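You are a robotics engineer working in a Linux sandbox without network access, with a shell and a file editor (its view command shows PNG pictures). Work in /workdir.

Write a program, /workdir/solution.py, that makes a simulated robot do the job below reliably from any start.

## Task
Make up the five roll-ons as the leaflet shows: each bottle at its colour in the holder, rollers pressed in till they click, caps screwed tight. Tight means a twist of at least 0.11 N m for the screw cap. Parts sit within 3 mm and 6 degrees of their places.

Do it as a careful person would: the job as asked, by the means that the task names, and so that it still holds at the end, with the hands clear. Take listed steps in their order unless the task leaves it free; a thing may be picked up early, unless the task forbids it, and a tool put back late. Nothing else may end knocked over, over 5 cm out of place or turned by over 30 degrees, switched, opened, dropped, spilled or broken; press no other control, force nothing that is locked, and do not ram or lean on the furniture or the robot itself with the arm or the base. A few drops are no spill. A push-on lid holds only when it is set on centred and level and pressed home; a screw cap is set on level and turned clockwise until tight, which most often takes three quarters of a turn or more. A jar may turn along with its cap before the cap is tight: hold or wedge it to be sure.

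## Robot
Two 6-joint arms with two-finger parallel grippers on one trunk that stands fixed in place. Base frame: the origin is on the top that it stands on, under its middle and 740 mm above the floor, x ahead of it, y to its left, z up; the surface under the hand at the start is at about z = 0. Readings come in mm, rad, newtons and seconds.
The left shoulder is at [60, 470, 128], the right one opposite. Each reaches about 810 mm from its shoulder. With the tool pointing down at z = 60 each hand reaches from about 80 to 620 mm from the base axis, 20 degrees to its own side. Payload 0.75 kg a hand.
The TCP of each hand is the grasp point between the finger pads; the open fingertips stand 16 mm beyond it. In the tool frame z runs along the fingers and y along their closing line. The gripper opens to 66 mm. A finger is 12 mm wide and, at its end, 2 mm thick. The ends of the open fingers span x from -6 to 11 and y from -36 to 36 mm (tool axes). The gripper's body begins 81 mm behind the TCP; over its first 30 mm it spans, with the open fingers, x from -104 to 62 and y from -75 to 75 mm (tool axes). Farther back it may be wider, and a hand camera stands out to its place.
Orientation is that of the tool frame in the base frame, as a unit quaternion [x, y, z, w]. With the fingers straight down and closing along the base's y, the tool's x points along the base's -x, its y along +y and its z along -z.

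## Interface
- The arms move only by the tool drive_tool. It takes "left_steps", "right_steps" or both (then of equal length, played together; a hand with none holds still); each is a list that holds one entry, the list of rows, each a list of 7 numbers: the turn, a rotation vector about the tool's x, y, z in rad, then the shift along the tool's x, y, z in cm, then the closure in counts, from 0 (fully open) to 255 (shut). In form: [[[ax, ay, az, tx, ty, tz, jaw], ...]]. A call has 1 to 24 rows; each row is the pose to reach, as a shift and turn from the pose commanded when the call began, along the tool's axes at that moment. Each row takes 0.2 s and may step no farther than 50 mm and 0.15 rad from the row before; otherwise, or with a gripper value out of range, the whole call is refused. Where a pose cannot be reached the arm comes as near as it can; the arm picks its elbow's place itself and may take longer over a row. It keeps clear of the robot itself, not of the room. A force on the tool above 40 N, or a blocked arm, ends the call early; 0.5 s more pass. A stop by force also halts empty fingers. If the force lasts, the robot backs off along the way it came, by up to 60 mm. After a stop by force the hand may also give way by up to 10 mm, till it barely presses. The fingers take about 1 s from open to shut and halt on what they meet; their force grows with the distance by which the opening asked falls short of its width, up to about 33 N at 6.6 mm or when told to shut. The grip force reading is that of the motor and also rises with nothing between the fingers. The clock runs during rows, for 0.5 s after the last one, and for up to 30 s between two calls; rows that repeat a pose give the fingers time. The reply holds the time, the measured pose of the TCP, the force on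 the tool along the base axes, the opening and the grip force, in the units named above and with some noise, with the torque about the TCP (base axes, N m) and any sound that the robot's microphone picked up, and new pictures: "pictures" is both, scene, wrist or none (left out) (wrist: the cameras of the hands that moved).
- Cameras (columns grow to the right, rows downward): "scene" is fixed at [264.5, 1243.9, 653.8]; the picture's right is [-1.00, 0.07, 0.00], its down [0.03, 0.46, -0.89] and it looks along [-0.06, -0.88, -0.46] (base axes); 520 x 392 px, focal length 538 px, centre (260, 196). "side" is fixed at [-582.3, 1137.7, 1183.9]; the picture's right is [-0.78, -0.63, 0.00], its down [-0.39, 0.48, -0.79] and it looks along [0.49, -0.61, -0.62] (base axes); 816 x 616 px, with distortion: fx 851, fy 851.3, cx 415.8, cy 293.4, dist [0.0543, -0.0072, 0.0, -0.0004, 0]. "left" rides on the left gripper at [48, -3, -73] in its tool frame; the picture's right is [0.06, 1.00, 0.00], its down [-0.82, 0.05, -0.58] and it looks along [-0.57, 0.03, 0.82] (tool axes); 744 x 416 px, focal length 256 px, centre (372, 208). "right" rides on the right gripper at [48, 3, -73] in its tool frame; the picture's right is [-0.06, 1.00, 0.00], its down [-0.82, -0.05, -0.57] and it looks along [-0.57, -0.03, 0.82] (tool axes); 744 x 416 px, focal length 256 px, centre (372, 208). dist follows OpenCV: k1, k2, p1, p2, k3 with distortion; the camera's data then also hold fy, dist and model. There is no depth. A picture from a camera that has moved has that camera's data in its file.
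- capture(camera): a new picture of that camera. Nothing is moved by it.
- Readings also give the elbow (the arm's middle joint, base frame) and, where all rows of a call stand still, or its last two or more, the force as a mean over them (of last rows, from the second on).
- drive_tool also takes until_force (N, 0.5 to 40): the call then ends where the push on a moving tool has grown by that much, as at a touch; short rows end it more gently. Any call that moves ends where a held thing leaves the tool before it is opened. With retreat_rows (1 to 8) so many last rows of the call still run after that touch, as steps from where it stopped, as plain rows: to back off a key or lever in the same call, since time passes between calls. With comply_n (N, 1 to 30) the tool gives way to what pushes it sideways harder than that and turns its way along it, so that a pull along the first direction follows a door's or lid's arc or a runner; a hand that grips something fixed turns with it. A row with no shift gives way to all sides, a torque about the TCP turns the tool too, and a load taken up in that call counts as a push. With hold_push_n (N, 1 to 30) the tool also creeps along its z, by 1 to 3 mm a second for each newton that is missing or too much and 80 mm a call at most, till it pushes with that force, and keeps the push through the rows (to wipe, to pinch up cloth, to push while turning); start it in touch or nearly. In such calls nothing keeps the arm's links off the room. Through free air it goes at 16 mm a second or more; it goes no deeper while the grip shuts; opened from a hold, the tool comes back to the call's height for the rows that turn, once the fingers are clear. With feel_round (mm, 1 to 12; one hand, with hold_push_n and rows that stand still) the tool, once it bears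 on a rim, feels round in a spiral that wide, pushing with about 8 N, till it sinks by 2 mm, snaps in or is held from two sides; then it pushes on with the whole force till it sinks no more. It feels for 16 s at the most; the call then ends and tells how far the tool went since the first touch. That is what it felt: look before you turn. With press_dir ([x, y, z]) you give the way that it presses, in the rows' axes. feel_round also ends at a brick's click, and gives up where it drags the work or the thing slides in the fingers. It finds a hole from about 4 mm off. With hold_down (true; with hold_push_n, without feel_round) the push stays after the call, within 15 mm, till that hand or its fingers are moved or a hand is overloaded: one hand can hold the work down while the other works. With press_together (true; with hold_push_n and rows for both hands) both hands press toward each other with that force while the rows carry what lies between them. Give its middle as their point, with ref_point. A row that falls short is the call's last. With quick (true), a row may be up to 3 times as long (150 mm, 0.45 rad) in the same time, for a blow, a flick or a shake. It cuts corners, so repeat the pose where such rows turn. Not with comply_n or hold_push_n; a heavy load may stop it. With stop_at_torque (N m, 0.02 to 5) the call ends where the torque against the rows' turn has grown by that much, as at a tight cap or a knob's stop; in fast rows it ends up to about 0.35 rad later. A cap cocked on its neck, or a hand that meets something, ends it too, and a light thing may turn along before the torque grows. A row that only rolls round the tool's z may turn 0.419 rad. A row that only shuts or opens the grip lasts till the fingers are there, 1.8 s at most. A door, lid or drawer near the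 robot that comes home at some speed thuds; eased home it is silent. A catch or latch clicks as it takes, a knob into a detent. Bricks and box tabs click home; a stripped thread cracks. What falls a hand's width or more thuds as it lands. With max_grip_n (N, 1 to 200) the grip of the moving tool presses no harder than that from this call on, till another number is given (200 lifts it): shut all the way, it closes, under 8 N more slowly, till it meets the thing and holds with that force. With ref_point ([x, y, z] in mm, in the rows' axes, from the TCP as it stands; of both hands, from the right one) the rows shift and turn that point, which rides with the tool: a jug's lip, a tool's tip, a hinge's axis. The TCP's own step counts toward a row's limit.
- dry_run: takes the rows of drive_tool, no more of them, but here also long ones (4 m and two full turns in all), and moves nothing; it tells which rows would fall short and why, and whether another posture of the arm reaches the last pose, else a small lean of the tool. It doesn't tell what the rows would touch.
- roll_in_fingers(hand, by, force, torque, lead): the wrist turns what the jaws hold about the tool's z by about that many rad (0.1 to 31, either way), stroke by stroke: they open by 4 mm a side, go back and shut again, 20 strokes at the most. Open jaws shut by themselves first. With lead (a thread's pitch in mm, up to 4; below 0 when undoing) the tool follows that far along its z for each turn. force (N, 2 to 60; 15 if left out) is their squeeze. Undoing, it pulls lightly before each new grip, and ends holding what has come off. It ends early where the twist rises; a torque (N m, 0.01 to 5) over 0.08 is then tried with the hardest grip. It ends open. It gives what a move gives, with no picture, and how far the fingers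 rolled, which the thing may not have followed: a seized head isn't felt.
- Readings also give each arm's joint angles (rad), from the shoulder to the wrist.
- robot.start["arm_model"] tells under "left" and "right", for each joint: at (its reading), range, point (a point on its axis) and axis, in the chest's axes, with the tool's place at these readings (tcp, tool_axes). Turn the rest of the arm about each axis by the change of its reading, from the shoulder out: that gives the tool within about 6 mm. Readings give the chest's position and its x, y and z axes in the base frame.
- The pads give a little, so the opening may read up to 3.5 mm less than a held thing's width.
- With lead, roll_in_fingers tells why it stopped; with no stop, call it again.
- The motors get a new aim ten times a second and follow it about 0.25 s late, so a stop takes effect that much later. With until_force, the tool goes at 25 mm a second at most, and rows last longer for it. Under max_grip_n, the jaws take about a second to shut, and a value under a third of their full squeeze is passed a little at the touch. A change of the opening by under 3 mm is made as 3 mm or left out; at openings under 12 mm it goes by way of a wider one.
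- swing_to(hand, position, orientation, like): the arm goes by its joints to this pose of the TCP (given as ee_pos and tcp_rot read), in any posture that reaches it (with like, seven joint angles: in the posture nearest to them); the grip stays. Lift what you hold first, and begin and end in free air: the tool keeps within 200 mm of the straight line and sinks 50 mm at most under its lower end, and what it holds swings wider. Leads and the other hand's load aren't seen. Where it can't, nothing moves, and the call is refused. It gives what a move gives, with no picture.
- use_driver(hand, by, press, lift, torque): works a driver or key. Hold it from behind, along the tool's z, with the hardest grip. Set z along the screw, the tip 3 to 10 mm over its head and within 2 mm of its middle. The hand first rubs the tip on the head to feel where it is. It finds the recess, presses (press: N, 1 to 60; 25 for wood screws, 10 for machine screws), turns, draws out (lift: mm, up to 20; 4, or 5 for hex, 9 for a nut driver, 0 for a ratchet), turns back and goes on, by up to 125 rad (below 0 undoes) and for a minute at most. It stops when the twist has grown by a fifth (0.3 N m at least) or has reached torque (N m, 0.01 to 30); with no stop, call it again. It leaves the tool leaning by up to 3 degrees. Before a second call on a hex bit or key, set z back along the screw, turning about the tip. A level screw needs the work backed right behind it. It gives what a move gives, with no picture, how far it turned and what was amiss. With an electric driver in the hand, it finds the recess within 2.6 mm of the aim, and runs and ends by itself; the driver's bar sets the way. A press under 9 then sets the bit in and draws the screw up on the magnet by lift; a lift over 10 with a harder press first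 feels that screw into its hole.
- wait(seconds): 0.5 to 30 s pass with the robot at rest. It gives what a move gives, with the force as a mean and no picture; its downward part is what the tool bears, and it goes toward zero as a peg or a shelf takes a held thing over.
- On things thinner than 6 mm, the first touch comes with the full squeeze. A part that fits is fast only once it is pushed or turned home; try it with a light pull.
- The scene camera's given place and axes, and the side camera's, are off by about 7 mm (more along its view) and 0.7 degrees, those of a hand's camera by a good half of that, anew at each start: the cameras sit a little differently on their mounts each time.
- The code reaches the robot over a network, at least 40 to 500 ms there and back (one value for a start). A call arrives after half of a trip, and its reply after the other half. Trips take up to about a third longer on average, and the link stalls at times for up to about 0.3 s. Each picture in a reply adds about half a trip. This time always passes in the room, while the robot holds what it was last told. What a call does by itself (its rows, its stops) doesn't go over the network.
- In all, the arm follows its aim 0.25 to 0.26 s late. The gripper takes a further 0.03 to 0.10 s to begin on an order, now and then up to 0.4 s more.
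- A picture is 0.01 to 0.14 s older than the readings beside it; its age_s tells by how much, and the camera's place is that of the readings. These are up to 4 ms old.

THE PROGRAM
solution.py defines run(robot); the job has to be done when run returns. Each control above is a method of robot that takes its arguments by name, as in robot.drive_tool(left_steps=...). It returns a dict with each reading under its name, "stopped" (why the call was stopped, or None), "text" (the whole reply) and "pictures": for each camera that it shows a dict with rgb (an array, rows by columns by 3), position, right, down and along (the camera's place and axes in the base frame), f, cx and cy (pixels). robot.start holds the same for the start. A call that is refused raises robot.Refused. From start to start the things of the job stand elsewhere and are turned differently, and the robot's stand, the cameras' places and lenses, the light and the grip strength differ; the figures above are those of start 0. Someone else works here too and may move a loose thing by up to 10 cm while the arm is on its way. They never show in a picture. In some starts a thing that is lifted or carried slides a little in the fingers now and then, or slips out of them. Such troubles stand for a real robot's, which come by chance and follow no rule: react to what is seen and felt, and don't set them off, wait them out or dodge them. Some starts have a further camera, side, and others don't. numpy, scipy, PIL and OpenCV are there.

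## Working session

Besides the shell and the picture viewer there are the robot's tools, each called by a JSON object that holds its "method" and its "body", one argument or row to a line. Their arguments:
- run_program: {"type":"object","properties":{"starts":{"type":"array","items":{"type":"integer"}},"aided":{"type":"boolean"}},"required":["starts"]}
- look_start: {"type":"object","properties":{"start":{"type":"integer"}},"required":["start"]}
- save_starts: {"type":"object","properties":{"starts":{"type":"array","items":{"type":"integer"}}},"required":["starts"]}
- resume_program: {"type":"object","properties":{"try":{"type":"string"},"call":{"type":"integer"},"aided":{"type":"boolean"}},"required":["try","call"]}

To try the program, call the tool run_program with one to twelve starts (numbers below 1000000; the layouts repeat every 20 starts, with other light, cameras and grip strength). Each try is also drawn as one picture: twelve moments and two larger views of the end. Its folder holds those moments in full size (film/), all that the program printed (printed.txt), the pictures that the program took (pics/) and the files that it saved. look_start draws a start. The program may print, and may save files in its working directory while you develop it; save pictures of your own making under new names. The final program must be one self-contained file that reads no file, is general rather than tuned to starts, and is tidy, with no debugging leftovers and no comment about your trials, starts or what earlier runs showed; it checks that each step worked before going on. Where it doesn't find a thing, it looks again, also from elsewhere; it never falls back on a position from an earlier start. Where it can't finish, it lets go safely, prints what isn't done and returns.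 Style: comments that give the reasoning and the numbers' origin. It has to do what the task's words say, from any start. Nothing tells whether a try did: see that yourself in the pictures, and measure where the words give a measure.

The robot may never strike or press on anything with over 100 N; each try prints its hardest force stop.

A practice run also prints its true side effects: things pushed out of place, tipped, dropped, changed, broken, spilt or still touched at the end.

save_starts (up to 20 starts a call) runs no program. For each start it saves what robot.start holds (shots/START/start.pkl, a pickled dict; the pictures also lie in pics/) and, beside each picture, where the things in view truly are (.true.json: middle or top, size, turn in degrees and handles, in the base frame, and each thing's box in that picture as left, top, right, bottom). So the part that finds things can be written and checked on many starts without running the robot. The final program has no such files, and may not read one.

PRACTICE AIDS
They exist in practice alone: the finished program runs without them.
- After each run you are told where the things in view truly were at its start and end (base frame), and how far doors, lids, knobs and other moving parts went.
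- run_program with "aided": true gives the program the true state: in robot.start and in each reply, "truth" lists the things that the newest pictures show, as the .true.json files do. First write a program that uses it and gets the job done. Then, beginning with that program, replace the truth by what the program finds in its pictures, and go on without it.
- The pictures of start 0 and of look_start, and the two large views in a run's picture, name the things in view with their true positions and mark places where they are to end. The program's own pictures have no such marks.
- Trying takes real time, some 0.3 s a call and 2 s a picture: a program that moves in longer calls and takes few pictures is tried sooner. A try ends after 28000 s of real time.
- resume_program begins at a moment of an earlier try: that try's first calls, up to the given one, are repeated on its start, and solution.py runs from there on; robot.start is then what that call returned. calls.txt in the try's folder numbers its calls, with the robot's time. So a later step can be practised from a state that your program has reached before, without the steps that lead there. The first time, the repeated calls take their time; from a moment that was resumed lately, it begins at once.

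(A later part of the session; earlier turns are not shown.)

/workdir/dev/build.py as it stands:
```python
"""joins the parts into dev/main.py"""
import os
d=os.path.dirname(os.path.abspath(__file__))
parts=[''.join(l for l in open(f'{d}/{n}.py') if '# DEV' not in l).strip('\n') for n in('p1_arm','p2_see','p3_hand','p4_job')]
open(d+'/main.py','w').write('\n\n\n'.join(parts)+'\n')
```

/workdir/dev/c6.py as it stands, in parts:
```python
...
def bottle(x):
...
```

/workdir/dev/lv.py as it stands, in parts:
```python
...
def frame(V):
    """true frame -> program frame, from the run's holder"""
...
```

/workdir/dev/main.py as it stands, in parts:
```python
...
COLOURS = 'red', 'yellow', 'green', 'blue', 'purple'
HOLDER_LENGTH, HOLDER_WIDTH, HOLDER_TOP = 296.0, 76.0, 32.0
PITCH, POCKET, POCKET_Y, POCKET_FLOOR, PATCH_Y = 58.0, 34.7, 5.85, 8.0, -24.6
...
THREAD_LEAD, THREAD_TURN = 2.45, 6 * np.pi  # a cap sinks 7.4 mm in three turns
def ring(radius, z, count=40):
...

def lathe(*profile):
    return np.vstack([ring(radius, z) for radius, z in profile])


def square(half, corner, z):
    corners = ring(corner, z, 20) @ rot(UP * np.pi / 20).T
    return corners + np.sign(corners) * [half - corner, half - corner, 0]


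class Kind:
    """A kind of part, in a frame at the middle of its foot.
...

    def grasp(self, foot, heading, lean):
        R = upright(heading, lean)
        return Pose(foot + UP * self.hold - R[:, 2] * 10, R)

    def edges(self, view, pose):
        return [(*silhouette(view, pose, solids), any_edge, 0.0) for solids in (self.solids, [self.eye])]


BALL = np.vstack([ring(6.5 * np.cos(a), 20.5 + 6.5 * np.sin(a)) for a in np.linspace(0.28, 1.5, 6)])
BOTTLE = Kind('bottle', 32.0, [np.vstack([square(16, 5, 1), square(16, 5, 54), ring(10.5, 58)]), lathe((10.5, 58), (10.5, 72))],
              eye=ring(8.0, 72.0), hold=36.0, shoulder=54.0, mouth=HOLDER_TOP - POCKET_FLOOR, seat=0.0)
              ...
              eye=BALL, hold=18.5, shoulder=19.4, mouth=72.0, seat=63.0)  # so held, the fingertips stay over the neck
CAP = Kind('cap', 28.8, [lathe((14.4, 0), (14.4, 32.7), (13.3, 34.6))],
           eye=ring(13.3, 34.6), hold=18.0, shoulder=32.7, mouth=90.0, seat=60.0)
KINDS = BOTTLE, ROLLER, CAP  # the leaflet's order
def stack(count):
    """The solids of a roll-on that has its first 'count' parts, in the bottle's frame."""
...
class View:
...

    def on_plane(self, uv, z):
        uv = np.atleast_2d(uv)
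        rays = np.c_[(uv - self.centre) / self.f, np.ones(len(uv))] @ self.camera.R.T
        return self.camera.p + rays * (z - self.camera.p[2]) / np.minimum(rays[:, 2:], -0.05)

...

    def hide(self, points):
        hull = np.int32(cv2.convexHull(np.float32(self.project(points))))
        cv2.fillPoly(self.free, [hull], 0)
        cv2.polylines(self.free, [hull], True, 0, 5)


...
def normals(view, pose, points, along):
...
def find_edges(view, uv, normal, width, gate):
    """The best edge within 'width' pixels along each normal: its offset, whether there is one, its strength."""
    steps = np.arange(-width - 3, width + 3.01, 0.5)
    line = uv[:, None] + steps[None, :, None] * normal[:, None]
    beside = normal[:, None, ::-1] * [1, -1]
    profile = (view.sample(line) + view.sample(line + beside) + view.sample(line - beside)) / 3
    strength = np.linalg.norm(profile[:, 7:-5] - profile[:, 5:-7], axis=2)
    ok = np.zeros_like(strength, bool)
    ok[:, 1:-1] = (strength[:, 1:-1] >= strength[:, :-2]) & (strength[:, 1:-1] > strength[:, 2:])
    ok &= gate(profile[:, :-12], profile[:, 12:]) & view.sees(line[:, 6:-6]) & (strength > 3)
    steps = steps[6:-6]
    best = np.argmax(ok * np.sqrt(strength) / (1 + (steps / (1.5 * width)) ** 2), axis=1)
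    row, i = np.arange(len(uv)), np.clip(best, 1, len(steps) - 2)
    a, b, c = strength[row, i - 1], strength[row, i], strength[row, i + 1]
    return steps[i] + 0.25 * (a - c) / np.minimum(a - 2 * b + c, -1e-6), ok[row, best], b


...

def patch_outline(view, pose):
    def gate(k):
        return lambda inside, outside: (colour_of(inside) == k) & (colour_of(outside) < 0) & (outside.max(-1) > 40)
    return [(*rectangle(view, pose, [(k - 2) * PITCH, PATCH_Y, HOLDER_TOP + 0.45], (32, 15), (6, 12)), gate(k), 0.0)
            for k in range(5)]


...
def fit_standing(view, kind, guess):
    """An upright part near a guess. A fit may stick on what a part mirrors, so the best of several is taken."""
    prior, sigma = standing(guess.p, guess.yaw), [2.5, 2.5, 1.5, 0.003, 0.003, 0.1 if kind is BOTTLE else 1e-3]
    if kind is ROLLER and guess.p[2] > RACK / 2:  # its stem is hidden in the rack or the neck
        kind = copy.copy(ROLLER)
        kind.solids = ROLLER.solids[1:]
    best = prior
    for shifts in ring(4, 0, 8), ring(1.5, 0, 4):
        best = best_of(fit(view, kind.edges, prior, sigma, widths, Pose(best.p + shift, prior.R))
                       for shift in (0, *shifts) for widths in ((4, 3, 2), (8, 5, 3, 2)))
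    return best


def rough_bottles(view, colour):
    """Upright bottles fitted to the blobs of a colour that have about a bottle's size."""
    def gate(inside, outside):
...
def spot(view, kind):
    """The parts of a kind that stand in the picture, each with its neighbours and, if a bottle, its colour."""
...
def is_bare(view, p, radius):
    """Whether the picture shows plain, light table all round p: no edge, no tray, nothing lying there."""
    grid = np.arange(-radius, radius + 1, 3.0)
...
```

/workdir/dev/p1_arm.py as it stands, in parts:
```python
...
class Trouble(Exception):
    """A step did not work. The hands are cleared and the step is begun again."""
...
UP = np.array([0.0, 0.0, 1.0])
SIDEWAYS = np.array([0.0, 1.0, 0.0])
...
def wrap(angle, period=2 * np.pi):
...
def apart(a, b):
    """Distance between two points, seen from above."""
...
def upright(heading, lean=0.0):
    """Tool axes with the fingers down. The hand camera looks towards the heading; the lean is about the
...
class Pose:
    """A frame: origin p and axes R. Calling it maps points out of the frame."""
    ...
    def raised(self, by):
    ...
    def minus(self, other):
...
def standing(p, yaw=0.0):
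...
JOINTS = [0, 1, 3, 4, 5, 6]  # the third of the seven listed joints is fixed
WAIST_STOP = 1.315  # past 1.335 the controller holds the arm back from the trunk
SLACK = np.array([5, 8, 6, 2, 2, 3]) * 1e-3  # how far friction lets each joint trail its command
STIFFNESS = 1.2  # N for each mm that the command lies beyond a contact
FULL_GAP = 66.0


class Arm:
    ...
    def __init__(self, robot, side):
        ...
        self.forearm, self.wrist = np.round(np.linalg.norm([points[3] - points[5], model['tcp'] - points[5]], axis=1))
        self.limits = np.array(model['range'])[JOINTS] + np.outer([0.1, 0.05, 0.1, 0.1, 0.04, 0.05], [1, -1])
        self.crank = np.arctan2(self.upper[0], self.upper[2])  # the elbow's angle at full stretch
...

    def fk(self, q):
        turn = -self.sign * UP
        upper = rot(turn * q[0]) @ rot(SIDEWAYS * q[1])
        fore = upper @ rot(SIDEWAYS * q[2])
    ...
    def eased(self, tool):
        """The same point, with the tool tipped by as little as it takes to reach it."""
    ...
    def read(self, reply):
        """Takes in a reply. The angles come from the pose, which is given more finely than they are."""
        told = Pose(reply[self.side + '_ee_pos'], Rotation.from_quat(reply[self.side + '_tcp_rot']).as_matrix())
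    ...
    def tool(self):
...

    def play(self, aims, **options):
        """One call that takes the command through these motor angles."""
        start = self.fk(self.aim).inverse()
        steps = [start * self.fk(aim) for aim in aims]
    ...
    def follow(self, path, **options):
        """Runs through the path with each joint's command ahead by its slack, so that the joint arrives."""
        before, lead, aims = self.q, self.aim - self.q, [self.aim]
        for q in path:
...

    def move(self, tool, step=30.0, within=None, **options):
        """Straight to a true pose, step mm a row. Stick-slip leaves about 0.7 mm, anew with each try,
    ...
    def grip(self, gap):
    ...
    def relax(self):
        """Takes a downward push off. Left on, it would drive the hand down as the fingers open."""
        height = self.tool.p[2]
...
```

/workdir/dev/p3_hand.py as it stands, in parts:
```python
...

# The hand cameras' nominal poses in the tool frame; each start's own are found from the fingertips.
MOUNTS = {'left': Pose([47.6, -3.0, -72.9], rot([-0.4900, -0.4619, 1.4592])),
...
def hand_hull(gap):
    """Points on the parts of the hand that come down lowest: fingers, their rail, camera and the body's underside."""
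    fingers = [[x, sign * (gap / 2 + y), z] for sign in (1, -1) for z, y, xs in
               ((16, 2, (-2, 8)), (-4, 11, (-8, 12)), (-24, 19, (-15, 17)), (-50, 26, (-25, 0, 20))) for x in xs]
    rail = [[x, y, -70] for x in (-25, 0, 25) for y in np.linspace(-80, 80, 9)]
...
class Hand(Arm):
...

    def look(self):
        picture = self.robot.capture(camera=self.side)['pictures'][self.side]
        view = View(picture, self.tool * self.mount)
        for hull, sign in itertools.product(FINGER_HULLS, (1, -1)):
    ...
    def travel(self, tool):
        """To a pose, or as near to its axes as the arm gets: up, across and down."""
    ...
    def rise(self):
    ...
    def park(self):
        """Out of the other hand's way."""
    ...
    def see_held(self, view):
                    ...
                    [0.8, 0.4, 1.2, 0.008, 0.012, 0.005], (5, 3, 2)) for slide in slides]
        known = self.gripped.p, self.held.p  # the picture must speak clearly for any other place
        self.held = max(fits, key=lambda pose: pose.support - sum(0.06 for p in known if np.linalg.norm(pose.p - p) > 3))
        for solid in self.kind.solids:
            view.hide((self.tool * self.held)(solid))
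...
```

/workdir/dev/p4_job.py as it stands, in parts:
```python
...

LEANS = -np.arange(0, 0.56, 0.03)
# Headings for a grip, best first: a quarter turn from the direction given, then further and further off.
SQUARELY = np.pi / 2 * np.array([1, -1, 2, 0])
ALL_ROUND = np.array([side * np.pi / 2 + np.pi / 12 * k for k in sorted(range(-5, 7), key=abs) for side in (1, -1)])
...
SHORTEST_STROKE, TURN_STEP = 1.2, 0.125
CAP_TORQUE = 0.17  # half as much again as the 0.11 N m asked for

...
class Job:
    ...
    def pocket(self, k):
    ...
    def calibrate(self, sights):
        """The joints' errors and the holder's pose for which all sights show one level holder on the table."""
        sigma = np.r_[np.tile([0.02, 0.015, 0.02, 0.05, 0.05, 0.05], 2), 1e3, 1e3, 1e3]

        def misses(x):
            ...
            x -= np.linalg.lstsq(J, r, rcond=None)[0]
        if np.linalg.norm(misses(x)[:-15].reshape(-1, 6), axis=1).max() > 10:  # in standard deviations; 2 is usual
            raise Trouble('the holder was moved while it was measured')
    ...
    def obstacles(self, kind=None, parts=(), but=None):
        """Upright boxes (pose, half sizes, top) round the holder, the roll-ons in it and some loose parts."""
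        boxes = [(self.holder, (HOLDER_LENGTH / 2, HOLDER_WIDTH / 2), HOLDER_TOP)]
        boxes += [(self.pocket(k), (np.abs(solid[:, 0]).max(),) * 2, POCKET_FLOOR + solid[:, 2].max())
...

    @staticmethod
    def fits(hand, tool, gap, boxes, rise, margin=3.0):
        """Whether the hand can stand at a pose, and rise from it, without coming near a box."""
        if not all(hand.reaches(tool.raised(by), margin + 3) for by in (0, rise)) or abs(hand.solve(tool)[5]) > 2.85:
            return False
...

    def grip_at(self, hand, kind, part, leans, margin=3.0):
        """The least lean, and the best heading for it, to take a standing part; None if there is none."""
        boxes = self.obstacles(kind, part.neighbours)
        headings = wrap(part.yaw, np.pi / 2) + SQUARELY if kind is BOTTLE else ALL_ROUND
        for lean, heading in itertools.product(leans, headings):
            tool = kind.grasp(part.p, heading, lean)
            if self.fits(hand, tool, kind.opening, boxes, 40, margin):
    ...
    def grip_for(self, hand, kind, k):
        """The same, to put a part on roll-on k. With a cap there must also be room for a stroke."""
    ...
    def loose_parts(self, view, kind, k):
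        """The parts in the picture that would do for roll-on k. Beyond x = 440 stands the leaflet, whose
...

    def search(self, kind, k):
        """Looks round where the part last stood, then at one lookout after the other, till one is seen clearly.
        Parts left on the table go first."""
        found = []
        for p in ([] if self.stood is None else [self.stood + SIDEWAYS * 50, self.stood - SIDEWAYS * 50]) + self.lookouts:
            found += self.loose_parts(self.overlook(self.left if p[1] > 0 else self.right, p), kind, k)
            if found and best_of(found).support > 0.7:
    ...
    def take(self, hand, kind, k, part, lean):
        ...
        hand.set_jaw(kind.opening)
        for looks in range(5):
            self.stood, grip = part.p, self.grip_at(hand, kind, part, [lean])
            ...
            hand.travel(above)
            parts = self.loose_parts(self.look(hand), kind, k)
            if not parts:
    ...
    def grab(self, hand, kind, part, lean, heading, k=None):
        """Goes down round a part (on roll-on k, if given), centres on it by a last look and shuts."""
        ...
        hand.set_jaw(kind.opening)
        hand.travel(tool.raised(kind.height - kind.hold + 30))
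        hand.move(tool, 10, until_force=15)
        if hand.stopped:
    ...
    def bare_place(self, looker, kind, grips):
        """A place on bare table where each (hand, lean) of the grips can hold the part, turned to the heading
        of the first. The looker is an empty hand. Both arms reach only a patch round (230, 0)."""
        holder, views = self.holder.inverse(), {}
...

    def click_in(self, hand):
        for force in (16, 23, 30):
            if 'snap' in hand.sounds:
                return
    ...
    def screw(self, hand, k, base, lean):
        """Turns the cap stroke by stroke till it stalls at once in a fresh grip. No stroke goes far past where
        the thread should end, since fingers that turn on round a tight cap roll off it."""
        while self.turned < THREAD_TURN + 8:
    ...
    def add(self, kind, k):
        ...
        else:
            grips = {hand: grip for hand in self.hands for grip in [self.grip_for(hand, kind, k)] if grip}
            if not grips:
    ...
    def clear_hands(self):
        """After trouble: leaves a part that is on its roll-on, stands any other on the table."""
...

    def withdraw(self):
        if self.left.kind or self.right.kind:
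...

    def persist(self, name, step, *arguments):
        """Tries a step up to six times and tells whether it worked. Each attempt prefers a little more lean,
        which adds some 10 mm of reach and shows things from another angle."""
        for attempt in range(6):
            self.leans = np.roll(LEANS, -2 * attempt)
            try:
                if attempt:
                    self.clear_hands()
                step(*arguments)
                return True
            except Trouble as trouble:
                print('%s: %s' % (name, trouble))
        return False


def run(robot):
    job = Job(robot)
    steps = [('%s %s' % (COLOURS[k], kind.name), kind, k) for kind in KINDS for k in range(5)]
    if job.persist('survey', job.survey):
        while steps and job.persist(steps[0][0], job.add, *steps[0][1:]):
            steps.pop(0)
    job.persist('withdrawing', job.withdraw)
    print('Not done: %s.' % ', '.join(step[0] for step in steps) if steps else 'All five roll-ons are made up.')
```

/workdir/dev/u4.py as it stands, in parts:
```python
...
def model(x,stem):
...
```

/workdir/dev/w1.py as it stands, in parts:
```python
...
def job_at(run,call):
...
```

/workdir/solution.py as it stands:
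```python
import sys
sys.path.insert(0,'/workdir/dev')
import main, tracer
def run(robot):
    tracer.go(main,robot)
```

View /workdir/v1.jpg

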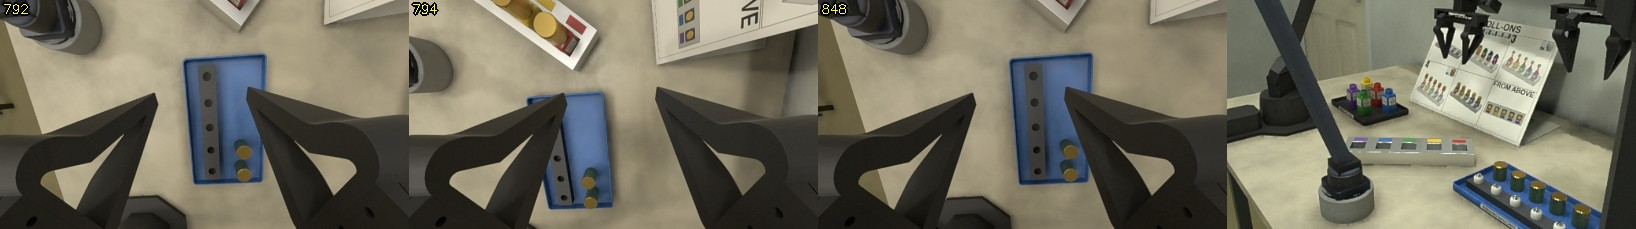

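```bash
cd /workdir/dev; cp main.py main_035.py; grep -H "slipped" /workdir/runs/0{27,31,32,33,35}_*/printed.txt | cut -c15-; cat > sub.py <<'E'
def sub(fn,old,new):
    s=open(fn).read(); assert s.count(old)==1,(fn,old,s.count(old)); open(fn,'w').write(s.replace(old,new))
def span(fn,a,b,new):
    s=open(fn).read(); assert s.count(a)==1,(a,s.count(a)); i=s.index(a); j=s.index(b,i) if b else len(s); open(fn,'w').write(s[:i]+new+s[j:])
E
python - <<'E'
from sub import *
span('p1_arm.py',"        before, lead, aims = self.q, self.aim - self.q, [self.aim]","    def move(self",'''        for piece in np.array_split(path, len(path) // 21 + 1) if path else ():  # a call has 24 rows; 4 are spare
            before, lead, aims = self.q, self.aim - self.q, [self.aim]
            for q in piece:
                lead = np.where(np.abs(q - before) > 0.0008 / len(path), np.sign(q - before) * SLACK, lead)
                step = self.fk(q + lead).minus(self.fk(aims[-1]))
                rows = int(max(np.linalg.norm(step[:3]) / 45, np.linalg.norm(step[3:]) / 0.14)) + 1  # a row's limits
                aims += list(np.linspace(aims[-1], q + lead, rows + 1)[1:])
                before = q
            self.play(aims[1:], **options)
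            if self.stopped:
                return

''')
sub('p3_hand.py',"((16, 2, (-2, 8)), (-4, 11, (-8, 12)), (-24, 19, (-15, 17)), (-50, 26, (-25, 0, 20))) for x in xs]",
"((16, 2, (-2, 8)), (-4, 11, (-8, 12)), (-14, 15, (-12, 15)), (-24, 19, (-15, 17)),\n                (-50, 26, (-25, 0, 20))) for x in xs]")
span('p4_job.py',"        boxes = [(self.holder, (HOLDER_LENGTH / 2","    @staticmethod\n    def fits",'''        things = [(self.pocket(k), stack(count)) for k, count in enumerate(self.done) if k != but]
        things += [(part, kind.solids) for part in parts]
        boxes = [(pose, (np.abs(solid[:, 0]).max(),) * 2, pose.p[2] + solid[:, 2].max())
                 for pose, solids in things for solid in solids]
        return boxes + [(self.holder, (HOLDER_LENGTH / 2, HOLDER_WIDTH / 2), HOLDER_TOP)]

''')
sub('p4_job.py','''    def grip_at(self, hand, kind, part, leans, margin=3.0):
        """The least lean, and the best heading for it, to take a standing part; None if there is none."""''','''    def grip_at(self, hand, kind, part, leans, margin=3.0, near=None):
        """The first lean, and the best heading for it (or the one nearest to 'near'), to take a standing part;
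        None if there is none."""''')
sub('p4_job.py','''        for lean, heading in itertools.product(leans, headings):
''','''        if near is not None:
            headings = sorted(headings, key=lambda heading: abs(wrap(heading - near)))
        for lean, heading in itertools.product(leans, headings):
''')
span('p4_job.py',"        for looks in range(5):","            parts = self.loose_parts(self.look(hand), kind, k)",'''        heading = None
        for _ in range(5):
            self.stood, grip = part.p, self.grip_at(hand, kind, part, [lean], near=heading)
            if not grip:
                raise Trouble('the %s can not be gripped where it stands' % kind.name)
            above = kind.grasp(part.p, grip[1], lean).raised(kind.height - kind.hold + 30)
            if heading is not None and apart(above.p, hand.tool.p) < 8 and abs(wrap(grip[1] - heading)) < 0.3:
                return self.grab(hand, kind, part, *grip)
            heading = grip[1]
            hand.travel(above)
''')
span('p4_job.py',"    def withdraw(self):",None,'''    def persist(self, name, step, *arguments):
        """Tries a step up to ten times and tells whether it worked. Each attempt prefers a little more lean,
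        which adds some 10 mm of reach and shows things from another angle."""
        for attempt in range(10):
            self.leans = np.roll(LEANS, -2 * attempt)
            try:
                if attempt or self.left.kind or self.right.kind:
                    self.clear_hands()
                step(*arguments)
                return True
            except Trouble as trouble:
                print('%s: %s' % (name, trouble))
        return False

    def make_up(self):
        """The leaflet's steps in their order. Within a step the order is free, so a part that could not be had,
        as when its neighbours hem it in, gets a second turn after them."""
        for count, kind in enumerate(KINDS):
            for k in 2 * list(range(5)):
                if self.done[k] == count and not self.set_on:
                    self.persist('%s %s' % (COLOURS[k], kind.name), self.add, kind, k)
            if count in self.done:
                return

    def withdraw(self):
        for hand in self.hands:
            hand.park()


def run(robot):
    job = Job(robot)
    if job.persist('survey', job.survey):
        job.make_up()
    job.persist('withdrawing', job.withdraw)
    missing = ['%s %s' % (colour, kind.name) for count, kind in enumerate(KINDS)
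               for colour, done in zip(COLOURS, job.done) if done <= count]
    print('Not done: %s.' % ', '.join(missing) if missing else 'All five roll-ons are made up.')
''')
E
python build.py; cat > k9.py <<'E'
from w1 import *
j=job_at('035_start140',46)
P=[standing([x,y,2.7],np.radians(a)) for x,y,a in((316.5,406.5,10),(307.5,476.6,16),(270.6,365.4,18),(342.3,351.5,15),(253.2,428.1,12))]
P[0].neighbours=P[1:]
print([j.grip_at(j.left,BOTTLE,P[0],[l]) for l in LEANS[::2]])
rng=np.random.default_rng(0); ok=0
for i in range(100):
    p=standing([325+rng.normal()*8,415+rng.normal()*8,2.7],np.radians(15+rng.normal()*10)); p.neighbours=P[1:]
    ok+=bool(j.grip_at(j.left,BOTTLE,p,LEANS))
print(ok)
E
python k9.py
```

```text
027_start53/printed.txt:red bottle: the bottle slipped in the fingers
027_start53/printed.txt:red bottle: the bottle slipped in the fingers
031_start58/printed.txt:red cap: the cap slipped in the fingers
031_start62/printed.txt:red cap: the cap slipped in the fingers
031_start71/printed.txt:purple cap: the cap slipped in the fingers
032_start114/printed.txt:yellow bottle: the bottle slipped in the fingers
035_start140/printed.txt:red bottle: the bottle slipped in the fingers
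[(np.float64(-0.0), np.float64(3.316125578789226)), (np.float64(-0.06), np.float64(-1.3962634015954636)), (np.float64(-0.12), np.float64(-1.3962634015954636)), (np.float64(-0.18), np.float64(-1.3962634015954636)), (np.float64(-0.24), np.float64(-1.3962634015954636)), (np.float64(-0.3), np.float64(-1.3962634015954636)), (np.float64(-0.36), np.float64(-1.3962634015954636)), (np.float64(-0.42), np.float64(0.17453292519943298)), (np.float64(-0.48), np.float64(0.17453292519943298)), None]
98
```

```bash
cd /workdir/dev; awk 'length>120 {print FILENAME":"FNR": "length": "$0}' p1_arm.py p2_see.py p3_hand.py p4_job.py; python -m pyflakes main.py 2>&1 | head
```

```text
p2_see.py:50: 128: BOTTLE = Kind('bottle', 32.0, [np.vstack([square(16, 5, 1), square(16, 5, 54), ring(10.5, 58)]), lathe((10.5, 58), (10.5, 72))],
p2_see.py:233: 122:             pieces.append((points, normals(view, pose, points, (b - a) * [1, sign, 1] * sign * way), black_on_light, 0.0))
p3_hand.py:98: 121:         self.held = max(fits, key=lambda pose: pose.support - sum(0.06 for p in known if np.linalg.norm(pose.p - p) > 3))
p4_job.py:9: 127: LOOKOUTS = (300, 400), (300, 270), (280, 150), (260, 40), (300, 520), (200, 90), (200, 210), (200, 330), (370, 210), (370, 340)
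p4_job.py:182: 122:         for lean, heading in itertools.product(self.leans, self.holder.yaw + (SQUARELY if kind is BOTTLE else ALL_ROUND)):
p4_job.py:193: 127:         view.hide(self.holder(list(itertools.product(*np.outer([HOLDER_LENGTH, HOLDER_WIDTH], [-0.5, 0.5]), (0, HOLDER_TOP)))))
p4_job.py:194: 126:         return [part for part in spot(view, kind) if part.colour in (k, None) and part.support > 0.5 and 60 < part.p[0] < 440]
p4_job.py:200: 122:         for p in ([] if self.stood is None else [self.stood + SIDEWAYS * 50, self.stood - SIDEWAYS * 50]) + self.lookouts:
p4_job.py:285: 126:             leans = {giver: grip[0] for giver in self.hands for grip in [self.grip_at(giver, kind, part, self.leans)] if grip}
p4_job.py:401: 127:         return kind.seat + {BOTTLE: 0.0, ROLLER: 1.5, CAP: max(THREAD_TURN - self.turned, 0) * THREAD_LEAD / (2 * np.pi)}[kind]
p4_job.py:406: 125:         hand.move(hand.eased(kind.grasp(self.pocket(k)(UP * kind.seat), heading, lean).raised(kind.height - kind.hold + 30)))
python3.13: No module named pyflakes
```

```bash
cd /workdir/dev; python - <<'E'
from sub import *
# ---- p1
f='p1_arm.py'
sub(f,'''SLACK = np.array([5, 8, 6, 2, 2, 3]) * 1e-3  # how far friction lets each joint trail its command
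STIFFNESS = 1.2  # N for each mm that the command lies beyond a contact
FULL_GAP = 66.0
''','''SLACK = np.array([5, 8, 6, 2, 2, 3]) * 1e-3  # how far friction lets each joint trail its command (measured)
STIFFNESS = 1.2  # N for each mm that the command lies beyond a contact (measured, pressing down)
FULL_GAP = 66.0
''')
sub(f,'''        self.limits = np.array(model['range'])[JOINTS] + np.outer''','''        # The limits are drawn in by more than a joint's slack and stray, so that a planned pose is really reached.
        self.limits = np.array(model['range'])[JOINTS] + np.outer''')
sub(f,'''    def fk(self, q):
''','''    def fk(self, q):
        """The tool's pose for these angles."""
''')
sub(f,'''        """Takes in a reply. The angles come from the pose, which is given more finely than they are."""''',
'''        """Takes in a reply. The angles come from the pose, which is given more finely than they are. The command
        ('aim') is not told, but at rest in free air it lies within the slack of the reading."""''')
sub(f,'''        """Takes a downward push off. Left on, it would drive the hand down as the fingers open."""''',
'''        """Takes a downward push off, till only friction is read or the hand begins to rise. Left on, the push
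        would drive the hand down as the fingers open."""''')
# ---- p2
f='p2_see.py'
sub(f,'''def lathe(*profile):
''','''def lathe(*profile):
    """A round solid from (radius, height) pairs."""
''')
sub(f,'''def square(half, corner, z):
''','''def square(half, corner, z):
    """A square with rounded corners."""
''')
sub(f,'''    def grasp(self, foot, heading, lean):
        R = upright(heading, lean)
        return Pose(foot + UP * self.hold - R[:, 2] * 10, R)
''','''    def grasp(self, foot, heading, lean):
        """The tool pose that holds the part near the fingertips, 10 mm beyond the TCP."""
        R = upright(heading, lean)
        return Pose(foot + UP * self.hold - R[:, 2] * 10, R)

    def above(self, foot, heading, lean):
        """The same, raised till the fingertips are 24 mm over the part and the camera sees all of it."""
        return self.grasp(foot, heading, lean).raised(self.height - self.hold + 30)
''')
span(f,"BOTTLE = Kind('bottle'","CAP = Kind(",'''BODY = np.vstack([square(16, 5, 1), square(16, 5, 54), ring(10.5, 58)])
BOTTLE = Kind('bottle', 32.0, [BODY, lathe((10.5, 58), (10.5, 72))],
              eye=ring(8.0, 72.0), hold=36.0, shoulder=54.0, mouth=HOLDER_TOP - POCKET_FLOOR, seat=0.0)
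ROLLER = Kind('roller', 19.0, [lathe((6.8, 3), (6.8, 8.5)), lathe((9.5, 8.5), (9.5, 19.4), (7.2, 22.3)), BALL],
              eye=BALL, hold=18.5, shoulder=19.4, mouth=72.0, seat=63.0)  # so held, the fingertips stay over the neck
''')
sub(f,'''    def on_plane(self, uv, z):
''','''    def on_plane(self, uv, z):
        """Where the pixels' rays meet the level z."""
''')
sub(f,'''    def hide(self, points):
''','''    def hide(self, points):
        """Masks a convex solid, with a rim of 2 pixels for the blur."""
''')
sub(f,'''    """The best edge within 'width' pixels along each normal: its offset, whether there is one, its strength."""''',
'''    """The best edge within 'width' pixels along each normal: its offset, whether there is one, its strength.
    A step of under 3 grey levels is taken for grain; of the others, near ones count for more than far ones."""''')
sub(f,'''            pieces.append((points, normals(view, pose, points, (b - a) * [1, sign, 1] * sign * way), black_on_light, 0.0))
''','''            along = (b - a) * [1, sign, 1] * sign * way
            pieces.append((points, normals(view, pose, points, along), black_on_light, 0.0))
''')
sub(f,'''def patch_outline(view, pose):
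''','''def patch_outline(view, pose):
    """The holder's five colour patches, stickers of 32 x 15 mm."""
''')
sub(f,'''    """An upright part near a guess. A fit may stick on what a part mirrors, so the best of several is taken."""''',
'''    """An upright part within about 5 mm of a guess. A fit may stick on what the part mirrors or on its shadow,
    so it is begun all round the guess, and then closely round the best outcome."""''')
sub(f,'''    """Upright bottles fitted to the blobs of a colour that have about a bottle's size."""''',
'''    """Upright bottles fitted to the blobs of a colour that have about a bottle's size: 1000 square mm from
    above, 2500 from the side, with a factor of two to spare."""''')
sub(f,'''    """Whether the picture shows plain, light table all round p: no edge, no tray, nothing lying there."""''',
'''    """Whether the picture shows plain, light table all round p: no edge, no tray, nothing lying there. The
    table's pattern and soft shadows change the brightness by less than 8 % in 3 mm."""''')
# ---- p3
f='p3_hand.py'
sub(f,"# The hand cameras' nominal poses in the tool frame; each start's own are found from the fingertips.",
"# The hand cameras' nominal poses in the tool frame. The true ones lie some mm off and are found from the fingertips.")
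sub(f,'''    """Points on the parts of the hand that come down lowest: fingers, their rail, camera and the body's underside."""''',
'''    """Points on the parts of the hand that come down lowest: the fingers (as the hand camera shows them), their
    rail, the camera and the body's underside (from the robot's data)."""''')
sub(f,'''    def play(self, aims, **options):
        kind, gap''','''    def play(self, aims, **options):
        """Every move also watches the grip: fingers that shut further have lost their part."""
        kind, gap''')
sub(f,'''    def look(self):
''','''    def look(self):
        """A new picture, with the fingers and what they carry masked."""
''')
span(f,"        known = self.gripped.p","        for solid in self.kind.solids:",'''
        def merit(pose):  # the picture must speak clearly for a place other than the known ones
            return pose.support - sum(0.06 for p in (self.gripped.p, self.held.p) if np.linalg.norm(pose.p - p) > 3)

        self.held = max(fits, key=merit)
''')
# ---- p4
f='p4_job.py'
sub(f,"LEANS = -np.arange(0, 0.56, 0.03)\n","# An upright tool reaches about 585 mm from its shoulder; leaning it takes it further. The least lean is best.\nLEANS = -np.arange(0, 0.56, 0.03)\n")
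span(f,"LOOKOUTS = ","CAP_TORQUE",'''LOOKOUTS = ((300, 400), (300, 270), (280, 150), (260, 40), (300, 520),
            (200, 90), (200, 210), (200, 330), (370, 210), (370, 340))
TURN_STEP = 0.125  # a row may turn by 0.15
SHORTEST_STROKE = 1.2  # long enough to tell a free stroke from one that stalls
''')
sub(f,'''        """The joints' errors and the holder's pose for which all sights show one level holder on the table."""
''','''        """The joints' errors and the holder's pose for which all sights show one level holder on the table.
        The errors are expected to be about 1 degree in the arm and 3 degrees in the wrist (sigma)."""
''')
sub(f,"> 10:  # in standard deviations; 2 is usual","> 10:  # in standard deviations")
sub(f,'''        """Whether the hand can stand at a pose, and rise from it, without coming near a box."""
''','''        """Whether the hand can stand at a pose, and rise from it, without coming near a box or the end of
        the last joint's range."""
''')
sub(f,'''        for lean, heading in itertools.product(self.leans, self.holder.yaw + (SQUARELY if kind is BOTTLE else ALL_ROUND)):
''','''        headings = self.holder.yaw + (SQUARELY if kind is BOTTLE else ALL_ROUND)
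        for lean, heading in itertools.product(self.leans, headings):
''')
span(f,"        view.hide(self.holder(list(itertools","    def search",'''        corners = itertools.product(*np.outer([HOLDER_LENGTH, HOLDER_WIDTH], [-0.5, 0.5]), (0, HOLDER_TOP))
        view.hide(self.holder(list(corners)))
        return [part for part in spot(view, kind)
                if part.colour in (k, None) and part.support > 0.5 and 60 < part.p[0] < 440]

''')
sub(f,'''        found = []
        for p in ([] if self.stood is None else [self.stood + SIDEWAYS * 50, self.stood - SIDEWAYS * 50]) + self.lookouts:
''','''        found, first = [], [] if self.stood is None else [self.stood + SIDEWAYS * 50, self.stood - SIDEWAYS * 50]
        for p in first + self.lookouts:
''')
sub(f,"above = kind.grasp(part.p, grip[1], lean).raised(kind.height - kind.hold + 30)","above = kind.above(part.p, grip[1], lean)")
sub(f,"        hand.travel(tool.raised(kind.height - kind.hold + 30))\n","        hand.travel(kind.above(part.p, heading, lean))\n")
sub(f,"hand.move(hand.eased(kind.grasp(self.pocket(k)(UP * kind.seat), heading, lean).raised(kind.height - kind.hold + 30)))","hand.move(hand.eased(kind.above(self.pocket(k)(UP * kind.seat), heading, lean)))")
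sub(f,'''        of the first. The looker is an empty hand. Both arms reach only a patch round (230, 0)."""''',
'''        of the first. The looker is an empty hand. Both arms reach only a patch round (230, 0). Roomy places
        are tried first; the least will do that lets an open finger down beside the part."""''')
sub(f,'''            leans = {giver: grip[0] for giver in self.hands for grip in [self.grip_at(giver, kind, part, self.leans)] if grip}
''','''            leans = {giver: grip[0] for giver in self.hands if (grip := self.grip_at(giver, kind, part, self.leans))}
''')
sub(f,"grips = {hand: grip for hand in self.hands for grip in [self.grip_for(hand, kind, k)] if grip}","grips = {hand: grip for hand in self.hands if (grip := self.grip_for(hand, kind, k))}")
sub(f,'''        return kind.seat + {BOTTLE: 0.0, ROLLER: 1.5, CAP: max(THREAD_TURN - self.turned, 0) * THREAD_LEAD / (2 * np.pi)}[kind]
''','''        thread_left = max(THREAD_TURN - self.turned, 0) * THREAD_LEAD / (2 * np.pi)
        return kind.seat + {BOTTLE: 0.0, ROLLER: 1.5, CAP: thread_left}[kind]
''')
sub(f,'''    def click_in(self, hand):
''','''    def click_in(self, hand):
        """Presses till the microphone hears the roller snap in. Push fits take up to 30 N."""
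''')
sub(f,'''        """Turns the cap stroke by stroke till it stalls at once in a fresh grip. No stroke goes far past where
        the thread should end, since fingers that turn on round a tight cap roll off it."""''',
'''        """Turns the cap stroke by stroke till it stalls at once in a fresh grip: the torque builds up over 0.35
        rad and the stop comes as much later. The square pocket holds the bottle. No stroke goes far past where
        the thread should end, since fingers that turn on round a tight cap roll off it."""''')
sub(f,'''            except Trouble as trouble:
''','''            except (Trouble, ValueError, cv2.error) as trouble:  # the last two: a fit with nothing to go by
''')
E
python build.py; awk 'length>120 {print FILENAME":"FNR": "length}' main.py; python -c "import main"; python k9.py | tail -1; python - <<'E'
import ast,re
src=open('/workdir/dev/main.py').read(); t=ast.parse(src)
names=[n.name for n in ast.walk(t) if isinstance(n,(ast.FunctionDef,ast.ClassDef))]+[x.id for n in t.body if isinstance(n,ast.Assign) for tg in n.targets for x in ast.walk(tg) if isinstance(x,ast.Name)]
print([n for n in set(names) if len(re.findall(r'\b'+n+r'\b',src))<2])
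print(re.findall(r'.*\b(?:start|run|trial|try|tried|test|debug)s?\b.*',src,flags=re.I))
E
```

```text
98
['__call__', '__mul__']
["        model = robot.start['arm_model'][side]", "        self.shoulder = np.round(points[1] + robot.start['chest position'])", '        self.read(robot.start)', '        start = self.fk(self.aim).inverse()', '        steps = [start * self.fk(aim) for aim in aims]', '        try:', '        """Runs through the path with each joint\'s command ahead by its slack, so that the joint arrives."""', '        """Straight to a true pose, step mm a row. Stick-slip leaves about 0.7 mm, anew with each try,', 'def fit(view, outline, prior, sigma, widths, start=None):', '    pose, pull = (start or prior).nudged(np.zeros(6)), np.diag(1 / np.square(sigma))', '        def miss(trial):', '            return np.sum(view.project(trial(points)) * normal, axis=1) - target', '    and its mirror ball is full of edges that run every way."""', '        are tried first; the least will do that lets an open finger down beside the part."""', '        on the rim can tip in the fingers, so there is no second try from the same grip."""', '            try:', '            try:', 'def run(robot):']
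```

```bash
cd /workdir/dev; cp main.py main_036.py; cp main.py ../solution.py; grep -c "DEV\|tracer" ../solution.py
```

```text
0
```

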